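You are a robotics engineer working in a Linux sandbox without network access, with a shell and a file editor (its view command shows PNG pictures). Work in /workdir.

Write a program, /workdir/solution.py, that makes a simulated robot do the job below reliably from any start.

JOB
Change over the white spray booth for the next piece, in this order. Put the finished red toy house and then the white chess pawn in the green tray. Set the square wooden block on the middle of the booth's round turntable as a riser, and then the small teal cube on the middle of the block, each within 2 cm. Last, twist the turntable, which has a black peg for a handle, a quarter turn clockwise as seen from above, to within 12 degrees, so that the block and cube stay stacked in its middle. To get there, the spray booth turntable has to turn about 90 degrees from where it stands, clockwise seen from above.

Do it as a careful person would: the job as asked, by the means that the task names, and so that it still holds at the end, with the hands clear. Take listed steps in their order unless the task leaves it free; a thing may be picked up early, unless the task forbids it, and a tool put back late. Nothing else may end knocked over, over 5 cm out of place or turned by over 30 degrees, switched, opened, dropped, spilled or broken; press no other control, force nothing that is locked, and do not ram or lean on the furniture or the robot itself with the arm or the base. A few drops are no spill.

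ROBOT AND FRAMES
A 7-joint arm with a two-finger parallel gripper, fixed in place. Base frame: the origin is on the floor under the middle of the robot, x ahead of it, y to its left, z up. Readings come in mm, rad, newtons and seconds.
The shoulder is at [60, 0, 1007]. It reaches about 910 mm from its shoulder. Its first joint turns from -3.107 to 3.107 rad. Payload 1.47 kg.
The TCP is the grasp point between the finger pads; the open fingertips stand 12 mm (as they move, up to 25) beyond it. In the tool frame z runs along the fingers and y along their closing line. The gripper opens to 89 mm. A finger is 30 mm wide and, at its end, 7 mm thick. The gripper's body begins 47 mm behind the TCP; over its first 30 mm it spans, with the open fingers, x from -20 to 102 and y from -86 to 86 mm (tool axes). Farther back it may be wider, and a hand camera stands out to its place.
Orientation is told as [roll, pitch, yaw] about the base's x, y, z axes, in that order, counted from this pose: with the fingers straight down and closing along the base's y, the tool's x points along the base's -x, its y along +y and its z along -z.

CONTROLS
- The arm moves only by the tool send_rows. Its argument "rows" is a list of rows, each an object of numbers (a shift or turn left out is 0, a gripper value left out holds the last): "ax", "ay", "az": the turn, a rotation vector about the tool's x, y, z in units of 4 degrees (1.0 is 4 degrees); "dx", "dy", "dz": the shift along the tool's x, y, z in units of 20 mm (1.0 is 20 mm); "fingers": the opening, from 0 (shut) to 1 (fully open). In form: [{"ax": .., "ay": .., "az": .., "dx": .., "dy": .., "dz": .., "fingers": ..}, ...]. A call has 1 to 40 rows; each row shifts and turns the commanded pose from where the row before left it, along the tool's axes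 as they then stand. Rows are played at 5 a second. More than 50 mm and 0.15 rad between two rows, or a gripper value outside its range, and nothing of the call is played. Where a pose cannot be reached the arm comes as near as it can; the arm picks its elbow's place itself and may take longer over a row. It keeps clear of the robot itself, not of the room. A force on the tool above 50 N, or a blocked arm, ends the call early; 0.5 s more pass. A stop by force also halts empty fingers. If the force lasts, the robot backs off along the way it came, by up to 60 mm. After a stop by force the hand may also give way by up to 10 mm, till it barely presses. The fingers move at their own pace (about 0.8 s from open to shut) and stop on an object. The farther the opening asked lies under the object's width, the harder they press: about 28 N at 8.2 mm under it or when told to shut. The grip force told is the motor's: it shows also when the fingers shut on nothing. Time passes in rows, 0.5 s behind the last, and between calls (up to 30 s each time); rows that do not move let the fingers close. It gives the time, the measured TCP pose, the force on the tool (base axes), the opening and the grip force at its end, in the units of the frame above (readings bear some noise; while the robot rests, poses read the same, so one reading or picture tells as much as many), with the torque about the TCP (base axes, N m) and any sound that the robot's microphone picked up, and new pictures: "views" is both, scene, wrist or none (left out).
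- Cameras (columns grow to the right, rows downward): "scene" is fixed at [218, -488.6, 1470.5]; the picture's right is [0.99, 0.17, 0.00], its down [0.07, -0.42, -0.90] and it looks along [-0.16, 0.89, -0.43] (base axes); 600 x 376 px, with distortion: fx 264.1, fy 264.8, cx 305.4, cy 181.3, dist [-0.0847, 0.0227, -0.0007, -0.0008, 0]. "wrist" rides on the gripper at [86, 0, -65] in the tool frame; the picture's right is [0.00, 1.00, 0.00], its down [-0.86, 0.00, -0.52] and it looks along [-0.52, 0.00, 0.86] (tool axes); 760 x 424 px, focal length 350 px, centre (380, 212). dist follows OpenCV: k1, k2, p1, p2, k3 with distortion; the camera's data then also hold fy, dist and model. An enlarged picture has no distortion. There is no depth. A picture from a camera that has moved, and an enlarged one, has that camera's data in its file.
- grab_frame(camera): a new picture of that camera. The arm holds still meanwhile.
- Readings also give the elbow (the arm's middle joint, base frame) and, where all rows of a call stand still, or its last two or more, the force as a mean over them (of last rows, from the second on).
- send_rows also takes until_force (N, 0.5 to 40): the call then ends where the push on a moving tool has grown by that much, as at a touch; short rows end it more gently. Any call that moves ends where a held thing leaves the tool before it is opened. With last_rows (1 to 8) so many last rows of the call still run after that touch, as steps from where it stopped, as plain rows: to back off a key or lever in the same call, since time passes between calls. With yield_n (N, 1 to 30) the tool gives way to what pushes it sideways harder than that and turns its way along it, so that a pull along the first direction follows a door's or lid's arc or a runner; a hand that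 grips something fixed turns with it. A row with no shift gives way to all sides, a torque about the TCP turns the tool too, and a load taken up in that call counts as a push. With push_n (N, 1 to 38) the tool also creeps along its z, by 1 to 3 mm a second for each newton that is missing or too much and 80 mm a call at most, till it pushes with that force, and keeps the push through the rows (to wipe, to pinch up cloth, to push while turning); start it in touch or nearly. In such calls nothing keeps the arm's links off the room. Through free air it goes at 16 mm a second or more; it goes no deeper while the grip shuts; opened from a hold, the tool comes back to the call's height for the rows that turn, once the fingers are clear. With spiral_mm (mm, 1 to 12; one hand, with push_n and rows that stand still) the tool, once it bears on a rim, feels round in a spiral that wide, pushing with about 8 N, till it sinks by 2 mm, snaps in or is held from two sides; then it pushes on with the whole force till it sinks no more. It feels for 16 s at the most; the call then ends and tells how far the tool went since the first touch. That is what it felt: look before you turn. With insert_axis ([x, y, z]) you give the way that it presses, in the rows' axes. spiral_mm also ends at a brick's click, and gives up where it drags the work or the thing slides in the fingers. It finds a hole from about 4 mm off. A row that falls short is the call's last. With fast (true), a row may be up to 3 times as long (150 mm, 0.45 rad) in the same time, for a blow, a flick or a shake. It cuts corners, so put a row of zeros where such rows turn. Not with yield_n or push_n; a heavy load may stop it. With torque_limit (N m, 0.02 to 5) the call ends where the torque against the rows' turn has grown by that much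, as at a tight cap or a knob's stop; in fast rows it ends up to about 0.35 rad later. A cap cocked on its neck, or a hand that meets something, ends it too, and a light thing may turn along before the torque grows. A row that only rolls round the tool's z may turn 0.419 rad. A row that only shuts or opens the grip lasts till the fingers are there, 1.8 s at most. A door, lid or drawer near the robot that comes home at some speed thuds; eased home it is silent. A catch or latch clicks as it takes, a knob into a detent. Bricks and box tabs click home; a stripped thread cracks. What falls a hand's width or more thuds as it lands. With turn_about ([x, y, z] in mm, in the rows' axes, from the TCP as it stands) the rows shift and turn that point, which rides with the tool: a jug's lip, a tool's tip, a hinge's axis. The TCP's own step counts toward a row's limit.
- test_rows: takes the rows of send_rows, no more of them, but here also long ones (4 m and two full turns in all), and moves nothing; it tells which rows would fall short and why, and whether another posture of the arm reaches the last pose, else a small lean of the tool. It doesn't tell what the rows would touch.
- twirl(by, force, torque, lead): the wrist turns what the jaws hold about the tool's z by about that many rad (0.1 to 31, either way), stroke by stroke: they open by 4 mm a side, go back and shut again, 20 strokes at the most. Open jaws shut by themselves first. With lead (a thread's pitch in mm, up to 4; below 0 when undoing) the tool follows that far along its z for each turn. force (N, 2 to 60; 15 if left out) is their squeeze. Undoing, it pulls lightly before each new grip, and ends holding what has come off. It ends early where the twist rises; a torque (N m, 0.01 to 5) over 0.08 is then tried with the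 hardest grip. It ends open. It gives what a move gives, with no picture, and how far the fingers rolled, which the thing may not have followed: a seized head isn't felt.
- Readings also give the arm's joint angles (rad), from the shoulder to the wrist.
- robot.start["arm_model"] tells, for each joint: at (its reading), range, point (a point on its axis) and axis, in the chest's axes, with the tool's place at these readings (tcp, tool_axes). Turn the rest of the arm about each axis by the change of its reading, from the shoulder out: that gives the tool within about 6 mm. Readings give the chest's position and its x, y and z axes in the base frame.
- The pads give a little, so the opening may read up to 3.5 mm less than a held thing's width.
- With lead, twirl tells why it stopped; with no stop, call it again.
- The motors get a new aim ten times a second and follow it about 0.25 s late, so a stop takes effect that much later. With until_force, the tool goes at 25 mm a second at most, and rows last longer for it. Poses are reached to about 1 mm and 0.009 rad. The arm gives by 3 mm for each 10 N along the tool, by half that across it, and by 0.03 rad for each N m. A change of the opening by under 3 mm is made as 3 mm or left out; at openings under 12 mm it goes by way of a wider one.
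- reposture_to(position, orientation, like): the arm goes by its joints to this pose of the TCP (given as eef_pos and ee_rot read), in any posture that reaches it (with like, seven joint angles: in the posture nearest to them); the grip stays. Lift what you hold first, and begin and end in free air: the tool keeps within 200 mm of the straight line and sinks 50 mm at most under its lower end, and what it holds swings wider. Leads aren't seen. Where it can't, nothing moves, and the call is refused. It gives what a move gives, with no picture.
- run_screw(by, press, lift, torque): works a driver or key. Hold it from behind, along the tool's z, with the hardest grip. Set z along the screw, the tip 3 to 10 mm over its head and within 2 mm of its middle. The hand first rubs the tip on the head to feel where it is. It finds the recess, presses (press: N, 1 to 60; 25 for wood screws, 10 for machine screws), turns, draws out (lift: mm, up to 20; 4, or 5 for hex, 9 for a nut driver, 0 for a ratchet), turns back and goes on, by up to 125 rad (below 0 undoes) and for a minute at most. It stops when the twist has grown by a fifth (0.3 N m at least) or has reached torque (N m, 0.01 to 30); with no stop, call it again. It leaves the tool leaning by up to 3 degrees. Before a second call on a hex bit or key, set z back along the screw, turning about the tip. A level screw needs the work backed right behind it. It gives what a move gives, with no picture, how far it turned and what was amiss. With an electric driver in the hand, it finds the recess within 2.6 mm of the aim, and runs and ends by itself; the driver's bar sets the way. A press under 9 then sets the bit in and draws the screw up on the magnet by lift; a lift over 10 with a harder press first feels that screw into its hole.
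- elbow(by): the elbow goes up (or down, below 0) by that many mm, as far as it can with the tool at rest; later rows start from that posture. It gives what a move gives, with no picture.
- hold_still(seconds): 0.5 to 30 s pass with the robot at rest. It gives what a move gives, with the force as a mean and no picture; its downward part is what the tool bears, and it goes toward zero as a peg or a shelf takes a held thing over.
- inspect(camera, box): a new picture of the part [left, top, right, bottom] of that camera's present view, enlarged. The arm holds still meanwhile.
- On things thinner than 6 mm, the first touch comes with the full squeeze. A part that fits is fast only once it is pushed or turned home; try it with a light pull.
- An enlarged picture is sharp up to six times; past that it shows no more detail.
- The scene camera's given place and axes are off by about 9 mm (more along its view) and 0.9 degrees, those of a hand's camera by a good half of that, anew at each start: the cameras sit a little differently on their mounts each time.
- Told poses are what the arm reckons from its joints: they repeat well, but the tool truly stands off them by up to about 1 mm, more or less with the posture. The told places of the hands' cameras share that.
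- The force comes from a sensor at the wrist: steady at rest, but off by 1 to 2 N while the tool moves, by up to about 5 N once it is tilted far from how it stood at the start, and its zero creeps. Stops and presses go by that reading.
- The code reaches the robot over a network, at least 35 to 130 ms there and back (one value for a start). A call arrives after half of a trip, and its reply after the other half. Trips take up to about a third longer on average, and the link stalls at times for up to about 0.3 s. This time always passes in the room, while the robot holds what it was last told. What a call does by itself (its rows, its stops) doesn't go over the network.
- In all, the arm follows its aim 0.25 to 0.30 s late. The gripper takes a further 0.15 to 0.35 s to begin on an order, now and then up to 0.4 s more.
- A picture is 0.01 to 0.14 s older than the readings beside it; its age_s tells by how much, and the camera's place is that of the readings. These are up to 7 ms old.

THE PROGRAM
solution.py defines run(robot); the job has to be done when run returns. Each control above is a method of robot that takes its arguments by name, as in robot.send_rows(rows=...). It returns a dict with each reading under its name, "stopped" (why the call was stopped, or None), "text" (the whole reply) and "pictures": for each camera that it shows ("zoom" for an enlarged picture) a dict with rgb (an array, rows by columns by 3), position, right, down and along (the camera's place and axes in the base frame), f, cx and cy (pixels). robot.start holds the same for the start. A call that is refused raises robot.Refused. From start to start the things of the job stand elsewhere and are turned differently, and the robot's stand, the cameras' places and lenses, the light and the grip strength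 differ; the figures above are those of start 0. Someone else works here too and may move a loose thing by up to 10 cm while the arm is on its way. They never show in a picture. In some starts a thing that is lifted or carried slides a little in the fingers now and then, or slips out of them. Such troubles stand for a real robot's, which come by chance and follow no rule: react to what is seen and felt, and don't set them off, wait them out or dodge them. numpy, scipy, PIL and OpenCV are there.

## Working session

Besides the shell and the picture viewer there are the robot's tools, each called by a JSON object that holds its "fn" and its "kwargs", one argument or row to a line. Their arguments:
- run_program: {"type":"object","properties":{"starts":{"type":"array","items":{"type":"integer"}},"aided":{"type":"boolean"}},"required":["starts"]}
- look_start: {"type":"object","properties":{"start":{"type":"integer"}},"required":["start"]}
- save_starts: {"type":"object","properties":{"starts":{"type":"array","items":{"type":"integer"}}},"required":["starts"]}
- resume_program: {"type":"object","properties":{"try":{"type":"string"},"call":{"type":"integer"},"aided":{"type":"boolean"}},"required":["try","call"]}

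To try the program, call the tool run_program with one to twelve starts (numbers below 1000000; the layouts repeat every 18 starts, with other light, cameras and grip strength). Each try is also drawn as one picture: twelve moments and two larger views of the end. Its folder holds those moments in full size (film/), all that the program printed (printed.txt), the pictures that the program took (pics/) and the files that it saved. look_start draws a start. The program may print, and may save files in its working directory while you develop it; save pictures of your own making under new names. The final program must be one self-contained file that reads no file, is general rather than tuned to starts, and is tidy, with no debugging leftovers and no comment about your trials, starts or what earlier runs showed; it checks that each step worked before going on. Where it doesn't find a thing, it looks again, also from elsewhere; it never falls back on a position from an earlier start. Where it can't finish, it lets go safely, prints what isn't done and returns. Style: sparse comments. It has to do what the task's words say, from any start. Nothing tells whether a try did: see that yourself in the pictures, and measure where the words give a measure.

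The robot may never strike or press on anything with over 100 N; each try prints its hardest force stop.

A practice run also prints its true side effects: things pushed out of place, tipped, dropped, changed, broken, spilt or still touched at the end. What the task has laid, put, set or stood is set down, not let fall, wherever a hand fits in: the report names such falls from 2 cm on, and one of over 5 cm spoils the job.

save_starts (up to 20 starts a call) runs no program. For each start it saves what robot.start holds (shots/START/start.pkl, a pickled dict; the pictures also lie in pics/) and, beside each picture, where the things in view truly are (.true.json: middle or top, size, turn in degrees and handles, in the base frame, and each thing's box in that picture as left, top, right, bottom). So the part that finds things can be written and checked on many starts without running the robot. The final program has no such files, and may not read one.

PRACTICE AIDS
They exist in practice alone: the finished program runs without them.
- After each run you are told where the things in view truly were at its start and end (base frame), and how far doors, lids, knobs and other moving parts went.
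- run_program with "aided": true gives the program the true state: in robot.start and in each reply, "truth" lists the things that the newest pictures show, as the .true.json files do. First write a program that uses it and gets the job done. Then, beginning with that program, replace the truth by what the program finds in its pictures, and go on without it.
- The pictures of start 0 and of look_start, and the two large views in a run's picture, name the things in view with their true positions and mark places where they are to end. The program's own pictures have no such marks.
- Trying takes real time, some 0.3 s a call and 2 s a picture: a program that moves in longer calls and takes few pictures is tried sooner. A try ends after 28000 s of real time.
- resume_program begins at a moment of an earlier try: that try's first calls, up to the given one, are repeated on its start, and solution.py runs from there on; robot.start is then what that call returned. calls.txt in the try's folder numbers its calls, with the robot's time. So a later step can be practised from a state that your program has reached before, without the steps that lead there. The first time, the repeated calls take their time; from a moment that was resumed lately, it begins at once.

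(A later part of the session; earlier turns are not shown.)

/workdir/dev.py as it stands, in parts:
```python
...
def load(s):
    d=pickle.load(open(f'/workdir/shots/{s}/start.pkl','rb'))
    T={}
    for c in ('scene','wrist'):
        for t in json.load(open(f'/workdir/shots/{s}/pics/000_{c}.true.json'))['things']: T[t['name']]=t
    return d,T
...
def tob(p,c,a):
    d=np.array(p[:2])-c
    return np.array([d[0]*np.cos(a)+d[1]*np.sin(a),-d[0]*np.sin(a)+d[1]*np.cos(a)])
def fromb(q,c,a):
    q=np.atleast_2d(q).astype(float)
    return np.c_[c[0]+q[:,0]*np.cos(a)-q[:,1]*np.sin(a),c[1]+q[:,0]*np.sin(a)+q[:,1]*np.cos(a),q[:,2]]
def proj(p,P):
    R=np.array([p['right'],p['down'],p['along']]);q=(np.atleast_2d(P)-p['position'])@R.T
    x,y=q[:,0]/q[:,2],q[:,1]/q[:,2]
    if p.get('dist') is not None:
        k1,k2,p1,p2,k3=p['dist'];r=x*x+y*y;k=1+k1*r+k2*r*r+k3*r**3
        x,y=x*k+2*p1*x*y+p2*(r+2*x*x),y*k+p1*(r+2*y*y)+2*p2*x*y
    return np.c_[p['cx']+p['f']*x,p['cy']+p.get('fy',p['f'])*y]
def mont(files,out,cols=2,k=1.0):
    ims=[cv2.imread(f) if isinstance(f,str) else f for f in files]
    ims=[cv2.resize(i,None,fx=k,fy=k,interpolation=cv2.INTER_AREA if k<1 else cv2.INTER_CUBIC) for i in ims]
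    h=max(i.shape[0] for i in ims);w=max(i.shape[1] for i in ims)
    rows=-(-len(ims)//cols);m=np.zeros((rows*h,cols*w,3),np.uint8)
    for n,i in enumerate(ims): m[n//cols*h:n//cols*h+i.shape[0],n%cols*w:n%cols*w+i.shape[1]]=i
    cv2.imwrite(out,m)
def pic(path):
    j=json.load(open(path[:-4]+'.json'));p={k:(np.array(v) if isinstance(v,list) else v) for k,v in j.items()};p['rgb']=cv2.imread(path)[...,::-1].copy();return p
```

```bash
cd /workdir; mkdir -p src; cat > src/a_geom.py <<'E'
"""Spray booth changeover: clear the turntable, stack block and cube on it, turn it."""
import itertools
from dataclasses import dataclass

import cv2
import numpy as np
from scipy.spatial.transform import Rotation

UP = np.array([0.0, 0.0, 1.0])
DEG = np.pi / 180
FINGERS_DOWN = np.diag([-1.0, 1.0, -1.0])
OPEN = 88.9

# Sizes of the furniture in mm. The booth frame has its origin under the turntable's
# middle, u into the booth and v to the left.
BENCH_Z, BOOTH_Z, TABLE_Z, TRAY_FLOOR = 900.0, 910.0, 930.0, 3.0
BENCH_U, BENCH_V = -315.0, 480.0
BOOTH_U, BOOTH_V, BACK_U, HEADER_Z = -140.0, 280.0, 180.0, 1290.0
TABLE_R, PEG_ORBIT = 110.0, 90.0


class Failed(Exception):
    pass


def wrap(angle, period=2 * np.pi):
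    return (angle + period / 2) % period - period / 2


def unit(v):
    return v / np.maximum(np.linalg.norm(v, axis=-1, keepdims=True), 1e-9)


def spin(angle):
    c, s = np.cos(angle), np.sin(angle)
    return np.array([[c, -s, 0], [s, c, 0], [0, 0, 1]])


def bearing(v):
    return float(np.arctan2(v[1], v[0]))


def tool_axes(heading, tilt):
    """Fingers leaning by tilt toward heading, closing level, with the camera uppermost."""
    ch, sh, ct, st = np.cos(heading), np.sin(heading), np.cos(tilt), np.sin(tilt)
    return np.stack([np.stack([ct * ch, ct * sh, st], -1),
                     np.stack([sh, -ch, 0 * sh], -1),
                     np.stack([st * ch, st * sh, -ct], -1)], -1)


def fingertip(opening):
    """How far the fingertips stand beyond the TCP: they swing on 55 mm links."""
    return np.sqrt(55.0 ** 2 - (np.asarray(opening) / 2 - 9) ** 2) - 30


def cuboid(xs, ys, zs):
    return np.array(list(itertools.product(xs, ys, zs)), float)


def lathe(*rings, sides=16):
    a = np.arange(sides) * 2 * np.pi / sides
    return np.vstack([np.c_[r * np.cos(a), r * np.sin(a), np.full(sides, z)] for r, z in rings])


def rounded_box(length, width, height, radius):
    a = np.linspace(0, np.pi / 2, 4)
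    corner = np.c_[length / 2 - radius * (1 - np.cos(a)), width / 2 - radius * (1 - np.sin(a))]
    return np.array([[sx * x, sy * y, z] for x, y in corner
                     for sx, sy, z in cuboid((-1, 1), (-1, 1), (0, height))])


@dataclass(frozen=True)
class Booth:
    x: float
    y: float
    angle: float

    def base(self, u, v, z):
        return np.stack(np.broadcast_arrays(u, v, z), -1) @ spin(self.angle).T + [self.x, self.y, 0]

    def local(self, p):
        return (np.asarray(p) - [self.x, self.y, 0]) @ spin(self.angle)
E
cat > src/b_view.py <<'E'


# ---------------------------------------------------------------- seeing

def finger_parts(opening):
    tip, parts = fingertip(opening), []
    for side in (-1, 1):
        inner = side * opening / 2
        parts.append(cuboid((-15, 15), (inner, inner + side * 7), (tip - 45, tip)))
        parts.append(cuboid((-15, 15), (inner, inner + side * 13), (tip - 45, tip - 14)))
    return parts


def ramp(x, low, high):
    return np.clip((x - low) / (high - low), 0, 1)


def lookup(image, px):
    """Bilinear samples of an image at pixel positions of any shape."""
    flat = px.reshape(-1, 2).astype(np.float32)
    count = len(flat)
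    flat = np.vstack([flat, np.zeros((-count % 512, 2), np.float32)]).reshape(-1, 512, 2)
    out = cv2.remap(image, flat, None, cv2.INTER_LINEAR)
    return out.reshape(-1, *image.shape[2:])[:count].reshape(px.shape[:-1] + image.shape[2:])


class View:
    """A picture with its camera, and the colour and edge maps made from it."""

    def __init__(self, picture, shift=0.0, white=(0.0, -0.04)):
        rgb = np.ascontiguousarray(picture["rgb"])
        self.f, self.centre = picture["f"], np.array([picture["cx"], picture["cy"]]) - 0.5
        if picture.get("dist") is not None:
            k = np.array([[self.f, 0, self.centre[0]], [0, self.f, self.centre[1]], [0, 0, 1]])
            given = k.copy()
            given[1, 1] = picture.get("fy", self.f)
            rgb = cv2.undistort(rgb, given, np.array(picture["dist"], float), None, k)
        self.axes = np.array([picture["right"], picture["down"], picture["along"]], float)
        self.position = np.array(picture["position"], float) + shift
        self.rgb = cv2.GaussianBlur(rgb.astype(np.float32), (0, 0), 0.8)
        self.log = np.log(self.rgb + 6)
        self.light = self.rgb.mean(2)
        self.red = self.log[..., 0] - self.log[..., 1] - np.float32(white[0])
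        self.blue = self.log[..., 2] - self.log[..., 1] - np.float32(white[1])
        self.clear = np.zeros(rgb.shape[:2], np.float32)
        self.clear[4:-4, 4:-4] = 1
        self.cache = {}

    def project(self, points):
        q = (points - self.position) @ self.axes.T
        return self.centre + self.f * q[..., :2] / np.maximum(q[..., 2:], 1.0)

    def on_plane(self, px, z):
        ray = (np.asarray(px) - self.centre) / self.f @ self.axes[:2] + self.axes[2]
        return self.position + ray * (z - self.position[2]) / np.minimum(ray[..., 2:], -0.05)

    def scale(self, point):
        return self.f / max((point - self.position) @ self.axes[2], 1.0)

    def sees(self, points):
        return lookup(self.clear, self.project(points)) > 0.99

    def hide(self, parts, border):
        for part in parts:
            hull = cv2.convexHull(self.project(part).round().astype(np.int32))
            cv2.fillConvexPoly(self.clear, hull, 0)
            cv2.polylines(self.clear, [hull], True, 0, 2 * border + 1)

    def colour(self, name):
        """How well each pixel agrees with a named colour, from 0 to 1."""
        if name not in self.cache:
            red, blue, light = self.red, self.blue, self.light
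            if name == "red":
                m = ramp(red, 0.4, 0.7) * ramp(blue, -0.55, -0.4)
            elif name == "teal":
                m = ramp(-red, 0.15, 0.45) * ramp(blue, -0.2, -0.08) * ramp(-blue, -0.33, -0.23)
            elif name == "green":
                m = ramp(-red, 0.08, 0.25) * ramp(-blue, 0.06, 0.18)
            elif name == "wood":
                m = ramp(red - blue, 0.08, 0.2) * ramp(red, -0.1, -0.02) * ramp(-red, -0.6, -0.45)
            elif name == "white":
                m = (ramp(blue - red, -0.32, -0.18) * ramp(-np.abs(red), -0.3, -0.15)
                     * ramp(light, 25, 55))
            elif name == "black":
                around = cv2.dilate(cv2.GaussianBlur(light, (0, 0), 3), np.ones((45, 45)))
                m = ramp((around + 6) / (light + 6), 1.3, 1.8) * ramp(-light, -90, -60)
                m = m * ramp(-red, -0.7, -0.4)
            else:
                m = np.ones_like(light)
            self.cache[name] = m.astype(np.float32)
        return self.cache[name]

    def gradient(self, name):
        """Image gradient (d/dx and d/dy of three channels) that outlines a named colour."""
        vivid = name in ("red", "teal", "green")
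        key = "edge " + (name if vivid else "light")
        if key not in self.cache:
            r, g, b = np.moveaxis(self.rgb, 2, 0)
            if vivid:
                lead = {"red": r - g, "teal": b - r, "green": g - (r + b) / 2}[name]
                lead = np.maximum(lead, 0)
                image = 0.5 * lead / (cv2.dilate(lead, np.ones((7, 7))) + 12)
                image = np.dstack([image, 0 * image, 0 * image])
            else:
                image = np.dstack([np.log(self.light + 15), self.red * 0.7, self.blue * 0.7])
            image = image.astype(np.float32)
            self.cache[key] = [cv2.Sobel(image, -1, *d, scale=1 / 8) for d in ((1, 0), (0, 1))]
        return self.cache[key]

    def edge(self, name, px, normals):
        """Strength of edges across the normals, less that of edges along them."""
        gx, gy = (lookup(g, px) for g in self.gradient(name))
        nx, ny = normals[..., :1], normals[..., 1:]
        across = np.linalg.norm(gx * nx + gy * ny, axis=-1)
        along = np.linalg.norm(gx * ny - gy * nx, axis=-1)
        return np.maximum(across - 0.7 * along, 0)


def find_booth(views):
    """Rough booth pose: a white floor behind a strip of wood, with the room in front."""
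    cell, half = 8.0, 150
    grid = (np.mgrid[-half:half + 1, -half:half + 1][::-1] * cell).transpose(1, 2, 0)
    points = np.dstack([grid, np.full(grid.shape[:2], BENCH_Z + 4)])
    labels = np.zeros(grid.shape[:2] + (3,), np.float32)
    for view in views:
        warm = (view.red - view.blue > 0.22) & (view.red < 0.4) & (view.red > -0.05)
        if not (warm & (view.clear > 0)).any():
            continue
        level = np.percentile(view.light[warm & (view.clear > 0)], 80)
        wood = warm & (view.light > 0.55 * level)
        white = (np.abs(view.red - view.blue) < 0.2) & (view.light > 0.8 * level)
        image = np.dstack([wood, white, ~wood & ~white]) * view.clear[..., None]
        labels += lookup(image.astype(np.float32), view.project(points))
    labels /= np.maximum(labels.sum(2, keepdims=True), 1)
    reach = 70
    v, u = np.mgrid[-reach:reach + 1, -reach:reach + 1] * cell
    model = np.zeros(u.shape + (3,), np.float32)
    inside, strip = np.abs(v) < BOOTH_V - 5, v < BENCH_V
    model[(u > BENCH_U - 90) & (u < BENCH_U - 8) & strip] = -1, -0.5, 0.2
    model[(u > BENCH_U) & (u < BOOTH_U) & strip] = 1, -1, -0.7
    model[(u > BOOTH_U) & (u < BOOTH_U + 40) & ~inside & strip] = 1.5, -1, 0
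    model[(u > BOOTH_U) & (u < BACK_U) & inside] = -2, 0.3, 0.1
    model[(u > BOOTH_U) & (u < BOOTH_U + 80) & inside] = -2, 2, -0.5
    best = (-np.inf, None)
    for degrees in range(-180, 180, 2):
        turn = cv2.getRotationMatrix2D((reach, reach), -degrees, 1)
        match = cv2.matchTemplate(labels, cv2.warpAffine(model, turn, u.shape), cv2.TM_CCORR)
        row, col = np.unravel_index(match.argmax(), match.shape)
        booth = Booth(*grid[row + reach, col + reach], degrees * DEG)
        if match[row, col] > best[0] and booth.local(np.zeros(3))[0] < BENCH_U - 100:
            best = match[row, col], booth
    if best[1] is None:
        return None
    floor = best[1].base(BOOTH_U + 35, np.linspace(-260, 260, 53), BENCH_Z + 4)
    return best[1] if lookup(labels, floor[:, :2] / cell + half)[:, 1].sum() > 12 else None
E
cat > t1.py <<'E'
from dev import *;import time
exec(open('src/a_geom.py').read()+open('src/b_view.py').read())
np.set_printoptions(suppress=True,precision=1,linewidth=170)
o=[]
for s in range(72):
    d,T=load(s);c,a=booth(T);t=time.time()
    v=View(d['pictures']['wrist']);R=FINGERS_DOWN
    v.hide([p@R.T+d['eef_pos'] for p in finger_parts(OPEN)],25)
    b=find_booth([v])
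    if b is None: o.append(f'{s}: None');continue
    e=tob([b.x,b.y],c,a);o.append(f'{s}: {e[0]:.0f} {e[1]:.0f} {np.degrees(b.angle-a):.0f}')
print(' | '.join(o),time.time()-t)
E
python3 t1.py
```

```text
0: -5 -54 1 | 1: -3 3 1 | 2: -14 -49 3 | 3: -13 -25 1 | 4: -20 58 4 | 5: -4 -93 1 | 6: -20 -36 2 | 7: 3 -168 1 | 8: -20 2 0 | 9: -3 3 1 | 10: 2 6 1 | 11: 3 -112 1 | 12: None | 13: -20 -6 -2 | 14: -4 -18 1 | 15: -5 -66 1 | 16: 2 2 1 | 17: -3 1 1 | 18: 6 -9 1 | 19: -8 8 1 | 20: -8 1 1 | 21: -1 -3 1 | 22: -20 -14 -2 | 23: -10 -8 -1 | 24: -20 -20 -2 | 25: -3 -4 -1 | 26: -20 -6 0 | 27: 8 14 1 | 28: -4 1 1 | 29: -3 -49 1 | 30: -70 186 10 | 31: -20 -22 -4 | 32: -9 -1 -1 | 33: -16 -111 3 | 34: -9 25 1 | 35: -20 7 1 | 36: -11 -105 1 | 37: -3 -8 -1 | 38: -8 -55 1 | 39: 4 -8 1 | 40: -20 -6 -2 | 41: -4 -161 1 | 42: -20 -20 4 | 43: -3 -49 1 | 44: -20 -30 4 | 45: -8 7 -1 | 46: -9 -5 -1 | 47: -8 -21 3 | 48: -70 26 12 | 49: -20 2 0 | 50: -9 -1 -1 | 51: -5 -100 1 | 52: -4 -4 1 | 53: -14 -44 3 | 54: -11 -15 1 | 55: -3 -8 1 | 56: -8 1 1 | 57: -18 3 1 | 58: -20 2 0 | 59: -4 8 -1 | 60: -20 -44 -2 | 61: 3 -10 1 | 62: -20 -6 -2 | 63: -8 -4 -1 | 64: 1 7 1 | 65: 3 -10 1 | 66: -70 178 10 | 67: -20 -6 -2 | 68: -9 -91 1 | 69: -5 -54 1 | 70: -4 -4 1 | 71: -3 -44 1 1.1496143341064453
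```

```bash
cd /workdir; python3 - <<'E'
s=open('src/b_view.py').read()
s=s[:s.index('def find_booth')]
s+='''def bench_map(views, cell, half):
    """Plan of the bench: wood, white or other in three channels, zero where unseen."""
    grid = (np.mgrid[-half:half + 1, -half:half + 1][::-1] * cell).transpose(1, 2, 0)
    points = np.dstack([grid, np.full(grid.shape[:2], (BENCH_Z + BOOTH_Z) / 2)])
    labels = np.zeros(grid.shape[:2] + (3,), np.float32)
    for view in views:
        warm = (view.red - view.blue > 0.2) & (view.red < 0.4) & (view.red > -0.05)
        if not (warm & (view.clear > 0)).any():
            continue
        level = np.percentile(view.light[warm & (view.clear > 0)], 80)
        wood = warm & (view.light > 0.5 * level)
        white = (np.abs(view.red - view.blue) < 0.2) & (view.light > 0.75 * level)
        image = np.dstack([wood, white, ~wood & ~white]) * view.clear[..., None]
        labels += lookup(image.astype(np.float32), view.project(points))
    return labels / np.maximum(labels.sum(2, keepdims=True), 1)


def find_booth(views):
    """The booth's pose, from the straight edge where its white floor meets the wooden bench."""
    cell, half = 3.0, 380
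    labels = bench_map(views, cell, half)
    wood, white = (cv2.dilate((labels[..., k] > 0.5).astype(np.uint8), np.ones((3, 3))) for k in (0, 1))
    border = wood & white
    lines = cv2.HoughLines(border, 2, DEG, 60)
    if lines is None:
        return None
    points = (np.argwhere(border)[:, ::-1] - half) * cell
    u, v = np.mgrid[BENCH_U - 125:0:10, -445:450:10]
    inside = np.abs(v) < BOOTH_V
    model = np.zeros(u.shape + (3,))
    model[u < BENCH_U - 25] = -0.5, -0.5, 0.2
    model[(u > BENCH_U) & (u < BOOTH_U)] = 0.5, -1, -0.7
    model[(u > BOOTH_U) & (u < BOOTH_U + 20) & ~inside] = 4, -1, 0
    model[(u > BOOTH_U) & inside] = -2, 0.3, 0
    model[(u > BOOTH_U) & (u < BOOTH_U + 60) & inside] = -4, 2, -0.5
    best = (60.0, None)
    for rho, theta in lines[:40, 0]:
        normal = np.array([np.cos(theta), np.sin(theta)])
        offset = (rho - half * normal.sum()) * cell
        for tolerance in (7, 5):
            near = points[np.abs(points @ normal - offset) < tolerance]
            normal = np.linalg.eigh(np.cov(near.T))[1][:, 0]
            normal *= np.sign(normal @ near.mean(0))
            offset = normal @ near.mean(0)
        side = np.array([-normal[1], normal[0]])
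        for along in np.median(near @ side) + np.arange(-260, 261, 10):
            booth = Booth(*((offset - BOOTH_U) * normal + along * side), bearing(normal))
            score = np.sum(model * lookup(labels, booth.base(u, v, 0)[..., :2] / cell + half))
            if score > best[0]:
                best = score, booth
    return best[1]
'''
open('src/b_view.py','w').write(s)
E
sed -i 's/{np.degrees(b.angle-a):.0f}/{np.degrees(b.angle-a):.1f}/' t1.py; python3 t1.py
```

```text
0: -12 -26 0.7 | 1: -10 -7 0.2 | 2: -16 -31 0.3 | 3: -10 -21 -0.8 | 4: -8 -18 2.2 | 5: -9 -97 0.1 | 6: -15 -5 1.4 | 7: -1 -151 3.1 | 8: -5 -64 2.0 | 9: -1 -13 1.8 | 10: -5 4 1.1 | 11: 3 -91 0.8 | 12: -3 -140 1.9 | 13: -5 -10 0.2 | 14: -12 -12 -0.4 | 15: -9 -66 1.5 | 16: -4 -5 -0.0 | 17: -2 -2 0.2 | 18: -1 -9 0.3 | 19: -14 3 -0.4 | 20: -8 3 0.5 | 21: -2 -12 0.1 | 22: -6 -9 -0.1 | 23: -14 -12 -0.2 | 24: -13 -40 1.7 | 25: -8 5 -0.8 | 26: -8 2 0.9 | 27: 9 4 2.0 | 28: -15 -16 1.3 | 29: -3 -20 -0.3 | 30: -13 -17 1.6 | 31: -2 -10 0.3 | 32: -19 -4 0.4 | 33: -16 -134 3.5 | 34: -13 23 0.6 | 35: -23 -126 -0.0 | 36: -14 -39 1.0 | 37: -7 -10 -0.3 | 38: -14 -26 -0.2 | 39: 4 -17 0.9 | 40: -0 -6 1.0 | 41: -13 -148 -0.1 | 42: -14 4 0.2 | 43: -7 -55 0.6 | 44: -6 -16 0.1 | 45: -15 -21 -1.7 | 46: -10 -88 -0.8 | 47: -7 -8 -0.4 | 48: -8 -28 2.3 | 49: -16 -15 0.9 | 50: -15 -4 -0.6 | 51: -7 -132 0.0 | 52: -10 4 0.6 | 53: -15 -18 1.0 | 54: -12 -13 0.2 | 55: -4 -4 2.8 | 56: -10 -4 0.6 | 57: None | 58: -17 2 0.4 | 59: -3 4 0.0 | 60: -9 -33 -0.4 | 61: 6 -13 0.7 | 62: -11 -10 0.0 | 63: -11 -11 -0.3 | 64: -6 -12 0.3 | 65: 5 -54 3.2 | 66: -14 -21 2.1 | 67: None | 68: -18 -87 -0.2 | 69: -8 -56 2.8 | 70: -8 -7 0.2 | 71: -10 -30 0.2 0.17424297332763672
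```

```bash
cd /workdir; cat > t2.py <<'E'
from dev import *;import time,sys
exec(open('src/a_geom.py').read()+open('src/b_view.py').read())
o=[]
for s in map(int,sys.argv[1:]):
    d,T=load(s);c,a=booth(T)
    v=View(d['pictures']['wrist']);R=FINGERS_DOWN
    v.hide([p@R.T+d['eef_pos'] for p in finger_parts(OPEN)],25)
    L=bench_map([v],3.,380);im=np.uint8(L@np.array([[40,150,200],[255,255,255],[90,90,90]]))
    q=fromb([[-150,-280,0],[-150,280,0]],c,a)[:,:2]/3+380;cv2.line(im,np.int32(q[0]),np.int32(q[1]),(0,0,255))
    k=np.int32(q.mean(0));im=cv2.resize(im[max(0,k[1]-130):k[1]+130,k[0]-130:k[0]+130],(424,424))
    o.append(np.hstack([d['pictures']['wrist']['rgb'][...,::-1],im]))
mont(o,'a.png',2,.65)
E
python3 t2.py 57 67 65 55 12 35
```

```text
(no output)
```

View /workdir/a.png

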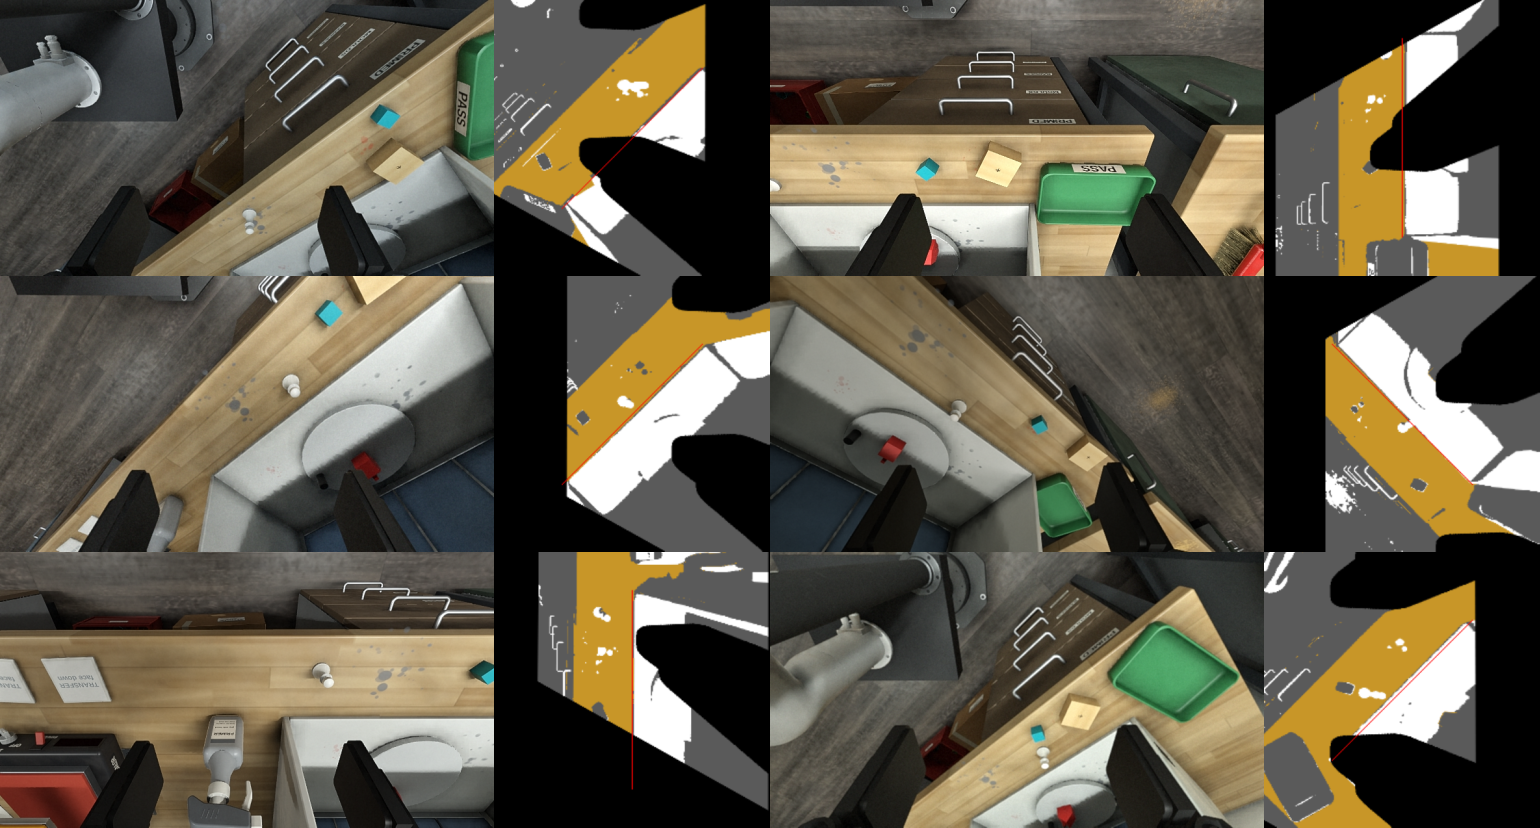

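```bash
cd /workdir; sed -i 's/BOOTH_U, BOOTH_V, BACK_U, HEADER_Z = -140.0/BOOTH_U, BOOTH_V, BACK_U, HEADER_Z = -150.0/; s/900.0, 910.0, 930.0, 3.0/900.0, 906.0, 930.0, 3.0/' src/a_geom.py
python3 - <<'E'
s=open('src/b_view.py').read()
s=s[:s.index('def find_booth')]
s+='''def find_booth(views):
    """The booth's pose, from the straight edge where its white floor meets the wooden bench."""
    cell, half = 3.0, 380
    labels = bench_map(views, cell, half)
    wood, white = (cv2.dilate((labels[..., k] > 0.5).astype(np.uint8), np.ones((5, 5)))
                   for k in (0, 1))
    lines = cv2.HoughLines(wood & white, 2, DEG, 70)
    if lines is None:
        return None
    points = (np.argwhere(wood & white)[:, ::-1] - half) * cell
    u, v = np.mgrid[-435:-80:10, -800:801:10]
    model = np.zeros(u.shape + (3,))
    model[u < BENCH_U - 25] = -0.5, -0.5, 0
    model[(u > BENCH_U) & (u < BOOTH_U)] = 0.5, -1, -0.5
    best = (0.0, None)
    for rho, theta in lines[:40, 0]:
        normal = np.array([np.cos(theta), np.sin(theta)])
        offset = (rho - half * normal.sum()) * cell
        for tolerance in (10, 8, 7):
            near = points[np.abs(points @ normal - offset) < tolerance]
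            normal = np.linalg.eigh(np.cov(near.T))[1][:, 0]
            normal *= np.sign(normal @ near.mean(0))
            offset = normal @ near.mean(0)
        side = np.array([-normal[1], normal[0]])
        guess = Booth(*((offset - BOOTH_U) * normal + np.median(near @ side) * side), bearing(normal))
        seen = lookup(labels, guess.base(u, v, 0)[..., :2] / cell + half)
        before, behind = (seen[np.abs(u[:, 0] - BOOTH_U - d) < 6].mean(0) for d in (-15, 12))
        evidence = before[:, 0] * behind[:, 1] - behind[:, 0]
        windows = np.convolve(evidence, np.ones(int(BOOTH_V / 5) + 1), "same")
        score = windows.max() * np.sum(model * seen) if windows.max() > 12 else 0
        if score > best[0]:
            middle = v[0, windows > windows.max() - 1].mean()
            best = score, Booth(*guess.base(0, middle, 0)[:2], guess.angle)
    return best[1]
'''
open('src/b_view.py','w').write(s)
E
python3 t1.py
cat > src/c_match.py <<'E'


class Rest:
    """A kind of thing in one of the attitudes in which it can lie on a level top."""

    def __init__(self, parts, period, grips=(), roll=0.0, pitch=0.0):
        turn = Rotation.from_euler("xy", [roll, pitch], degrees=True).as_matrix()
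        points = np.vstack(parts) @ turn.T
        low, high = points.min(0), points.max(0)
        origin = np.r_[(low + high)[:2] / 2, low[2]]
        self.parts = [part @ turn.T - origin for part in parts]
        self.size, self.period = high - low, period * DEG
        self.grips = [(bearing(turn @ axis), width, turn @ point - origin)
                      for axis, width, point in grips if abs((turn @ axis)[2]) < 0.2]


@dataclass(frozen=True)
class Kind:
    name: str
    colour: str
    rests: tuple
    flat_top: bool = False


def make_kinds():
    x, y, z = np.eye(3)
    gable = [(-20, 0), (20, 0), (20, 26), (0, 44), (-20, 26)]
    house = [np.array([[a, b, c] for a, c in gable for b in (-16, 16)], float),
             cuboid((6.5, 13.5), (-3.5, 3.5), (30, 44))]
    walls = [(y, 32, 18 * z), (x, 40, 15 * z)]
    pawn = [lathe((15, 0), (15, 5), (9, 10)), lathe((9, 10), (5.5, 30)),
            lathe((5.5, 30), (10, 33), (5, 35)), lathe((5, 35), (8, 41), (8, 46), (1, 51))]
    block = [cuboid((-30, 30), (-30, 30), (-15, 15))]
    sides = [(x, 60, 0 * z), (y, 60, 0 * z)]
    cube = [cuboid((-12.5, 12.5), (-12.5, 12.5), (-12.5, 12.5))]
    return (
        Kind("house", "red", (Rest(house, 360, walls), Rest(house, 360, walls, pitch=90),
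                              Rest(house, 360, walls, pitch=-90), Rest(house, 360, walls, roll=90),
                              Rest(house, 360, walls, pitch=-138))),
        Kind("pawn", "white", (Rest(pawn, 0, [(y, 20, 34 * z)]),
                               Rest(pawn, 360, [(y, 30, 8 * z)], pitch=99))),
        Kind("block", "wood", (Rest(block, 90, sides), Rest(block, 180, sides, pitch=90)), True),
        Kind("cube", "teal", (Rest(cube, 90, [(x, 25, 0 * z), (y, 25, 0 * z)]),)),
        Kind("tray", "green", (Rest([rounded_box(200, 130, 35, 15)], 180),)),
        Kind("peg", "black", (Rest([lathe((8, 0), (8, 35))], 0, [(y, 16, 22 * z)]),)),
        Kind("turntable", "any", (Rest([lathe((TABLE_R, 0), (TABLE_R, 10), sides=48)], 0),), True))


HOUSE, PAWN, BLOCK, CUBE, TRAY, PEG, TABLE = make_kinds()


@dataclass
class Thing:
    kind: Kind
    rest: Rest
    position: np.ndarray
    yaw: float = 0.0
    score: float = 0.0

    def parts(self):
        return [part @ spin(self.yaw).T + self.position for part in self.rest.parts]

    def middle(self):
        return self.position + UP * self.rest.size[2] / 2

    def top(self):
        return self.position[2] + self.rest.size[2]

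    def local(self, points):
        return (points - self.position) @ spin(self.yaw)

    def covers(self, points, inset=0.0):
        return np.all(np.abs(self.local(points)[..., :2]) < self.rest.size[:2] / 2 - inset, -1)


def outline(view, parts, count, flat_top=False):
    """Points on the outline of convex parts, their normals in the picture, and inner points."""
    if flat_top:
        parts = [parts[0], parts[0][parts[0][:, 2] > parts[0][:, 2].max() - 0.1]]
    hulls = []
    for part in parts:
        px = view.project(part)
        order = cv2.convexHull(px.astype(np.float32), returnPoints=False)[:, 0]
        step = np.roll(px[order], -1, 0) - px[order]
        hulls.append((part[order], px[order], unit(step[:, ::-1] * [1, -1]), np.hypot(*step.T)))
    spacing = sum(hull[3].sum() for hull in hulls) / (count * len(hulls) ** 0.5)
    points, normals, inner = [], [], []
    for k, (corners, _, normal, length) in enumerate(hulls):
        ends = np.cumsum(length)
        at = np.arange(min(spacing, ends[-1]) / 2, ends[-1], spacing)
        side = np.searchsorted(ends, at)
        share = ((ends[side] - at) / length[side])[:, None]
        p = share * corners[side] + (1 - share) * corners[(side + 1) % len(corners)]
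        keep = np.ones(len(p), bool)
        for j, (_, px, other, _) in enumerate(hulls):
            if j != k and not (flat_top and k == 0):
                depth = np.max(np.sum((view.project(p)[:, None] - px) * other, 2), 1)
                keep &= depth < -0.5 if flat_top else depth > 0.2 * np.sign(k - j)
        points.append(p[keep])
        normals.append(normal[side[keep]])
        middle = corners.mean(0)
        inner += [middle + 0.78 * (p[::2] - middle), middle + 0.4 * (p[1::4] - middle)]
    return np.vstack(points), np.vstack(normals), np.vstack(inner)


def edge_step(view, colour, points, normals, motions, reach):
    """The amounts of the given motions that bring outline points onto the nearest edges."""
    px = view.project(points)
    offsets = np.linspace(-reach, reach, 4 * reach + 1)
    probes = px[:, None] + offsets[:, None] * normals[:, None]
    strength = view.edge(colour, probes, normals[:, None]) * (lookup(view.clear, probes) > 0.99)
    peak = np.argmax(strength * np.exp(-0.7 * (offsets / reach) ** 2), 1)
    near = (np.abs(offsets - offsets[peak, None]) < 1.6) * strength ** 3 + 1e-15
    miss = near @ offsets / near.sum(1)
    weight = ramp(strength[np.arange(len(px)), peak], 0.006, 0.04) * view.sees(points)
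    slopes = np.stack([np.sum((view.project(points + m) - px) * normals, 1) for m in motions], 1)
    step = np.zeros(len(motions))
    for tolerance in (reach, reach / 2, 1.0):
        w = weight / (1 + ((miss - slopes @ step) / tolerance) ** 2)
        step = np.linalg.solve(slopes.T * w @ slopes + 0.3 * np.eye(len(step)), slopes.T * w @ miss)
    return step


def match_score(view, kind, parts):
    """From 0 to 1: sharp edges along the outline and the right colour within it."""
    points, normals, inner = outline(view, parts, 120, kind.flat_top)
    seen, filled = view.sees(points), view.sees(inner)
    if seen.mean() < 0.45 or not filled.any():
        return 0.0
    probes = view.project(points)[:, None] + np.array([-1, 0, 1, -4, 4])[:, None] * normals[:, None]
    strength = view.edge(kind.colour, probes, normals[:, None])
    sharp = ramp(strength[:, :3].max(1) - strength[:, 3:].mean(1), 0.004, 0.025)
    fill = lookup(view.colour(kind.colour), view.project(inner[filled])).mean()
    return float(sharp[seen].mean() * ramp(fill, 0.2, 0.85) * min(1, seen.mean() + 0.25))


def refine(view, thing, reaches=(6, 4, 2, 2)):
    kind, thing = thing.kind, Thing(thing.kind, thing.rest, thing.position.copy(), thing.yaw)
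    radius = np.linalg.norm(thing.rest.size[:2]) / 2
    for reach in reaches:
        points, normals, _ = outline(view, thing.parts(), 120, kind.flat_top)
        turning = np.cross(UP, points - thing.position) / radius * (thing.rest.period > 0)
        step = edge_step(view, kind.colour, points, normals, [*np.eye(3)[:2], turning], reach)
        thing.position[:2] += step[:2]
        thing.yaw += step[2] / radius
    thing.score = match_score(view, kind, thing.parts())
    return thing


def search(view, kind, rests, support, spots):
    """The best matches of a kind among candidate places, whose heights come from support."""
    key = "coarse " + kind.colour
    if key not in view.cache:
        angles = np.arange(8) * np.pi / 8
        grid = np.mgrid[:view.clear.shape[0], :view.clear.shape[1]][::-1].transpose(1, 2, 0)
        maps = [view.edge(kind.colour, grid, np.array([np.cos(a), np.sin(a)])) for a in angles]
        maps = [cv2.dilate(ramp(m, 0.008, 0.035).astype(np.float32), np.ones((4, 4))) for m in maps]
        view.cache[key] = np.where(view.clear > 0, np.stack(maps), 0.35)
    edges, colour = view.cache[key], np.where(view.clear > 0, view.colour(kind.colour), 0.55)
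    limit = np.array(view.clear.shape[::-1]) - 1

    def pixels(points, places):
        return np.clip(view.project(places[:, None] + points).round(), 0, limit).astype(int).T

    spots = np.c_[spots[:, :2], support(spots)]
    spots = spots[np.isfinite(spots[:, 2])]
    found = []
    for rest in rests:
        core = lathe((0.2 * rest.size.min(), rest.size[2] / 2), sides=5)
        places = spots[view.sees(spots + UP * rest.size[2] / 2)]
        if not len(places):
            continue
        x, y = pixels(core, places)
        places = places[colour[y, x].mean(0) > 0.45]
        cells = np.unique(np.floor(places / [60, 60, 15]), axis=0, return_inverse=True)[1].ravel()
        turn = 6.0 / np.linalg.norm(rest.size[:2])
        for cell in np.unique(cells):
            group, best = places[cells == cell], Thing(kind, rest, None, score=-1)
            middle = group.mean(0)
            for yaw in np.arange(0, max(rest.period, turn), turn):
                parts = Thing(kind, rest, middle, yaw).parts()
                points, normals, inner = outline(view, parts, 40, kind.flat_top)
                bins = np.round(np.arctan2(*normals.T[::-1]) * 8 / np.pi).astype(int) % 8
                x, y = pixels(points - middle, group)
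                score = edges[bins[:, None], y, x].mean(0)
                x, y = pixels(inner[::2] - middle, group)
                score *= ramp(colour[y, x].mean(0), 0.2, 0.85)
                if score.max() > best.score:
                    best = Thing(kind, rest, group[score.argmax()], yaw, score.max())
            found.append(best)
    found.sort(key=lambda thing: -thing.score)
    return sorted((refine(view, thing) for thing in found[:8]), key=lambda thing: -thing.score)


def camera_shift(view, position, axes, opening):
    """How far the hand's camera sits from its told place, judged by the fingertips it sees."""
    offset = np.zeros(3)
    for reach in (24, 16, 10, 5, 3, 2):
        parts = [(part - offset) @ axes.T + position for part in finger_parts(opening)]
        points, normals, _ = outline(view, parts, 500)
        tips = ((points - position) @ axes + offset)[:, 2] > fingertip(opening) - 24
        offset -= edge_step(view, "any", points[tips], normals[tips], axes.T, reach)
    return offset
E
cat > t3.py <<'E'
from dev import *;import time,sys,glob,re,ast
exec(''.join(open(f).read() for f in sorted(glob.glob('src/[abc]_*.py'))))
np.set_printoptions(suppress=True,precision=1,linewidth=170)
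def draw(im,v,parts,col,flat=False):
    p,n,i=outline(v,parts,150,flat)
    for q in v.project(p): cv2.circle(im,np.int32(q*16),8,col,-1,cv2.LINE_AA,4)
def toolpose(P):
    A=np.array([P['right'],P['down'],P['along']]).T;C=np.array([[0,1,0],[-.8558,0,-.5173],[-.5173,0,.8558]]).T
    R=A@C.T;return P['position']-R@[86.2,0,-65.2],R
NM={'toy house':HOUSE,'chess pawn':PAWN,'wooden block':BLOCK,'test cube':CUBE,'green tray':TRAY}
def truth_things(T):
    o={k:Thing(k,k.rests[0],np.array([*T[n]['centre'][:2],T[n]['foot_top_z'][0]]),T[n]['yaw']*DEG) for n,k in NM.items() if n in T}
    t=T['spray booth turntable'];o[TABLE]=Thing(TABLE,TABLE.rests[0],np.array(t['pivot']));o[PEG]=Thing(PEG,PEG.rests[0],np.array([*t['handles'][0][:2],930]))
    return o
if __name__=='__main__':
  for run,s in (('004_start2',2),('006_start13',13)):
    d,T=load(s);TT=truth_things(T);c,a=booth(T);o=[]
    fs=sorted(glob.glob(f'runs/{run}/pics/*wrist.png'))[1:12 if s==2 else 7]
    sh=[]
    for f in fs:
        P=pic(f);p,R=toolpose(P);sh.append(camera_shift(View(P),p,R,OPEN))
    print(np.array(sh).T);sh=np.median(sh,0)
    for f in fs:
        P=pic(f);p,R=toolpose(P);v=View(P,R@sh);fp=[x@R.T+p for x in finger_parts(OPEN)];v.hide(fp,5);im=P['rgb'][...,::-1].copy();draw(im,v,fp,(0,255,255))
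        l=f[-13:-10]
        for k,t in TT.items():
            if not v.sees(t.middle()):continue
            g=np.mgrid[-40:41:2,-40:41:2].reshape(2,-1).T+t.position[:2];t0=time.time()
            r=search(v,k,k.rests[:1],lambda q:np.full(len(q),t.position[2]),g)
            if r: r=r[0];l+=f" | {k.name} {r.score:.2f} {tob(r.position,c,a)-tob(t.position,c,a)} {np.degrees(wrap(r.yaw-t.yaw,r.rest.period or 1e-9)):.0f} {time.time()-t0:.1f}s";draw(im,v,r.parts(),(255,0,255),k.flat_top)
        print(l);o.append(im)
    if s==2: mont(o[1:7],'a.png',2)
E
python3 t3.py
```

```text
0: -4 -10 2.8 | 1: 3 -43 -0.7 | 2: -7 -8 1.7 | 3: 2 -2 -1.1 | 4: 0 -10 2.8 | 5: 1 -77 0.1 | 6: -4 6 0.0 | 7: 6 -68 3.0 | 8: -5 5 -0.3 | 9: 4 -1 1.3 | 10: 7 -6 1.6 | 11: 14 -6 0.7 | 12: 4 -71 0.4 | 13: 7 -7 0.5 | 14: -1 48 -0.4 | 15: -2 -45 -0.4 | 16: 9 9 -0.0 | 17: 10 -10 0.3 | 18: 9 108 0.0 | 19: 1 10 -2.8 | 20: 5 -2 0.2 | 21: 11 2 -1.0 | 22: 5 -12 1.4 | 23: -2 4 0.0 | 24: -2 0 0.1 | 25: 4 -2 -0.3 | 26: 4 -8 1.0 | 27: 11 -4 -0.3 | 28: -2 -4 -0.2 | 29: 2 -3 2.0 | 30: -1 3 0.1 | 31: 9 18 0.4 | 32: -12 41 2.0 | 33: -6 -132 2.8 | 34: -3 9 0.2 | 35: -10 -54 -0.1 | 36: -2 -23 -0.2 | 37: 3 -28 -0.4 | 38: -4 1 -0.4 | 39: 16 -7 0.4 | 40: 13 -12 0.5 | 41: -2 -8 -0.0 | 42: -4 -5 0.2 | 43: 2 -55 -0.2 | 44: 6 -7 -0.1 | 45: -4 -4 -0.7 | 46: -2 -14 2.0 | 47: -1 4 1.8 | 48: 0 0 0.3 | 49: -8 -6 -0.3 | 50: -3 54 -0.1 | 51: 5 -131 0.3 | 52: 3 -0 0.9 | 53: -9 -7 3.9 | 54: -3 108 -0.3 | 55: 4 -1 2.0 | 56: 3 -84 0.8 | 57: -3 -11 -0.4 | 58: -7 13 -0.7 | 59: 6 -1 -0.3 | 60: 3 -17 2.1 | 61: 15 -23 2.2 | 62: -1 -1 0.3 | 63: 2 -2 -0.1 | 64: 5 11 0.2 | 65: 6 -12 0.4 | 66: -7 -3 0.7 | 67: 10 6 0.2 | 68: -8 -12 -0.2 | 69: -0 -44 0.2 | 70: 2 8 0.2 | 71: 2 -19 0.6 0.06632447242736816
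[[-0.3 -0.4 -4.4 -4.4 -4.3 -4.3 -4.4 -0.3 -0.4 -0.4 -4.4]
 [ 0.9  1.   2.9  3.   3.   3.   3.   1.   1.   1.   3. ]
 [ 0.4  0.8  5.1  5.1  5.1  5.1  5.1  1.   0.6  0.8  5.1]]
003 | pawn 0.89 [-0.3  2.7] -0 0.2s | block 0.94 [-1.5  1.1] 0 0.3s | cube 0.91 [-0.5  1.3] -4 0.2s
005 | block 0.99 [0.1 2.1] 0 0.3s | cube 0.86 [1.6 1.3] 2 0.2s | tray 0.50 [-0.5  5.7] 1 0.5s
006 | pawn 0.83 [-1.7  1.7] -0 0.2s
007 | house 0.99 [0.5 2.9] 179 0.3s | pawn 0.63 [ 1.1 -0.1] -0 0.2s | block 0.00 [-0.5 -3. ] 3 0.2s | turntable 0.89 [1.6 1.5] 0 0.2s | peg 0.27 [-9.7 47.2] 0 0.2s
008 | house 0.98 [-0.1  1.2] -179 0.2s | turntable 0.48 [1.9 1.2] 0 0.2s | peg 0.86 [-0.2  1.6] 0 0.2s
009 | house 0.99 [0.3 1. ] -179 0.2s | turntable 0.58 [0.  1.5] 0 0.2s | peg 0.77 [-0.9  1.5] 0 0.2s
010 | house 0.99 [0.1 1.3] 1 0.3s | turntable 0.67 [0.6 0.4] 0 0.2s | peg 0.32 [-5.8  1.8] 0 0.2s
012 | pawn 0.96 [-0.4  2.4] -0 0.2s | block 1.00 [-1.6  1.1] 1 0.3s | cube 0.87 [-0.5  0.8] 1 0.2s
013 | pawn 0.79 [0.4 3. ] -0 0.2s | block 0.98 [-0.3  0.9] 0 0.3s | cube 0.96 [0.3 1.8] 0 0.2s
014 | pawn 0.96 [0.2 1.9] -0 0.2s | block 0.98 [-0.7  0.6] 0 0.3s | cube 0.98 [0.2 0.9] 1 0.2s
015 | tray 0.60 [1.7 0.4] 2 0.7s
[[-3.9 -3.9 -3.8 -3.9 -3.9 -4. ]
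 [-1.2 -1.1 -1.1 -1.2 -1.1 -1.1]
 [ 4.1  4.   4.   4.   4.1  4.1]]
006 | pawn 0.25 [-12.6  41.6] 0 0.2s
009 | pawn 0.18 [ 41.6 -33.5] 0 0.2s
015 | house 0.93 [-0.1 -0.2] 180 0.3s | turntable 0.46 [ 0.3 -2.3] 0 0.2s | peg 0.79 [-2.4  8. ] 0 0.2s
019 | house 0.73 [-0.4  0.5] 0 0.3s | turntable 0.41 [0.7 0.4] 0 0.2s | peg 0.84 [-10.   10.5] 0 0.2s
022 | house 0.79 [ 0.5 -5.2] -180 0.3s | turntable 0.40 [-1.5  0.5] 0 0.2s | peg 0.82 [-2.4  0.8] 0 0.2s
024 | house 0.66 [-2.9 -1.1] 6 0.2s | turntable 0.51 [-0.6  1.6] 0 0.2s
```

View /workdir/a.png

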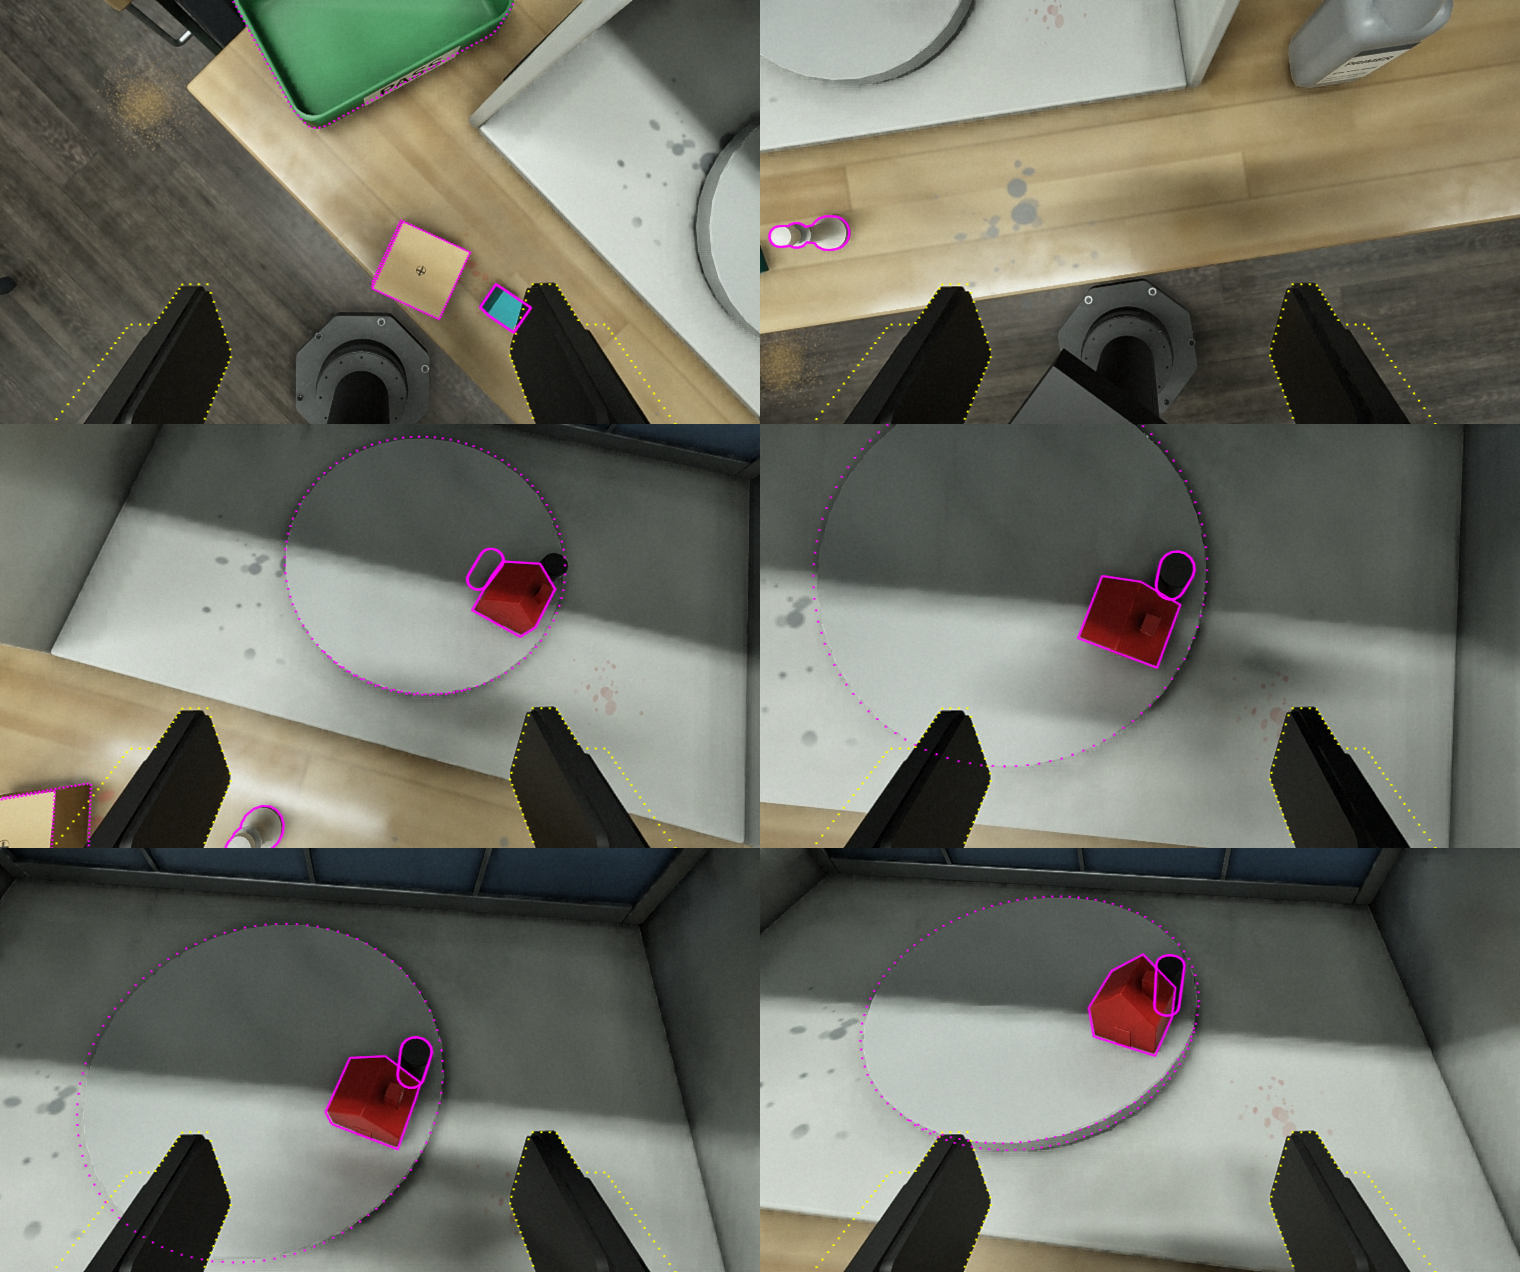

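```bash
cd /workdir; python3 - <<'E'
from t3 import *
def crop(f,box,k,parts=None,sh=np.zeros(3),g=1):
    P=pic(f);im=P['rgb'][box[1]:box[3],box[0]:box[2],::-1];im=np.uint8(255*(im/255.)**g);im=cv2.resize(im,None,fx=k,fy=k,interpolation=cv2.INTER_CUBIC)
    if parts:
        p,R=toolpose(P);v=View(P,R@sh)
        for q in v.project(outline(v,parts,100)[0]): cv2.circle(im,np.int32((q-box[:2]+.5)*k),1,(255,0,255),-1)
    return im
d,T=load(2);TT=truth_things(T)
a=crop('runs/004_start2/pics/008_wrist.png',(490,270,690,424),3.3,g=.45)
b=crop('runs/004_start2/pics/008_wrist.png',(360,100,460,200),5,TT[PEG].parts(),np.array([-2,1.5,2.]),g=.45)
c=crop('runs/004_start2/pics/015_wrist.png',(140,0,600,370),1.4,TT[TRAY].parts(),np.array([-2,1.5,2.]))
e=crop('runs/006_start13/pics/022_wrist.png',(340,0,760,424),1.2,truth_things(load(13)[1])[PEG].parts(),np.array([-2,-1,2.]),g=.5)
mont([a,b,c,e],'a.png',2)
E
```

```text
(no output)
```

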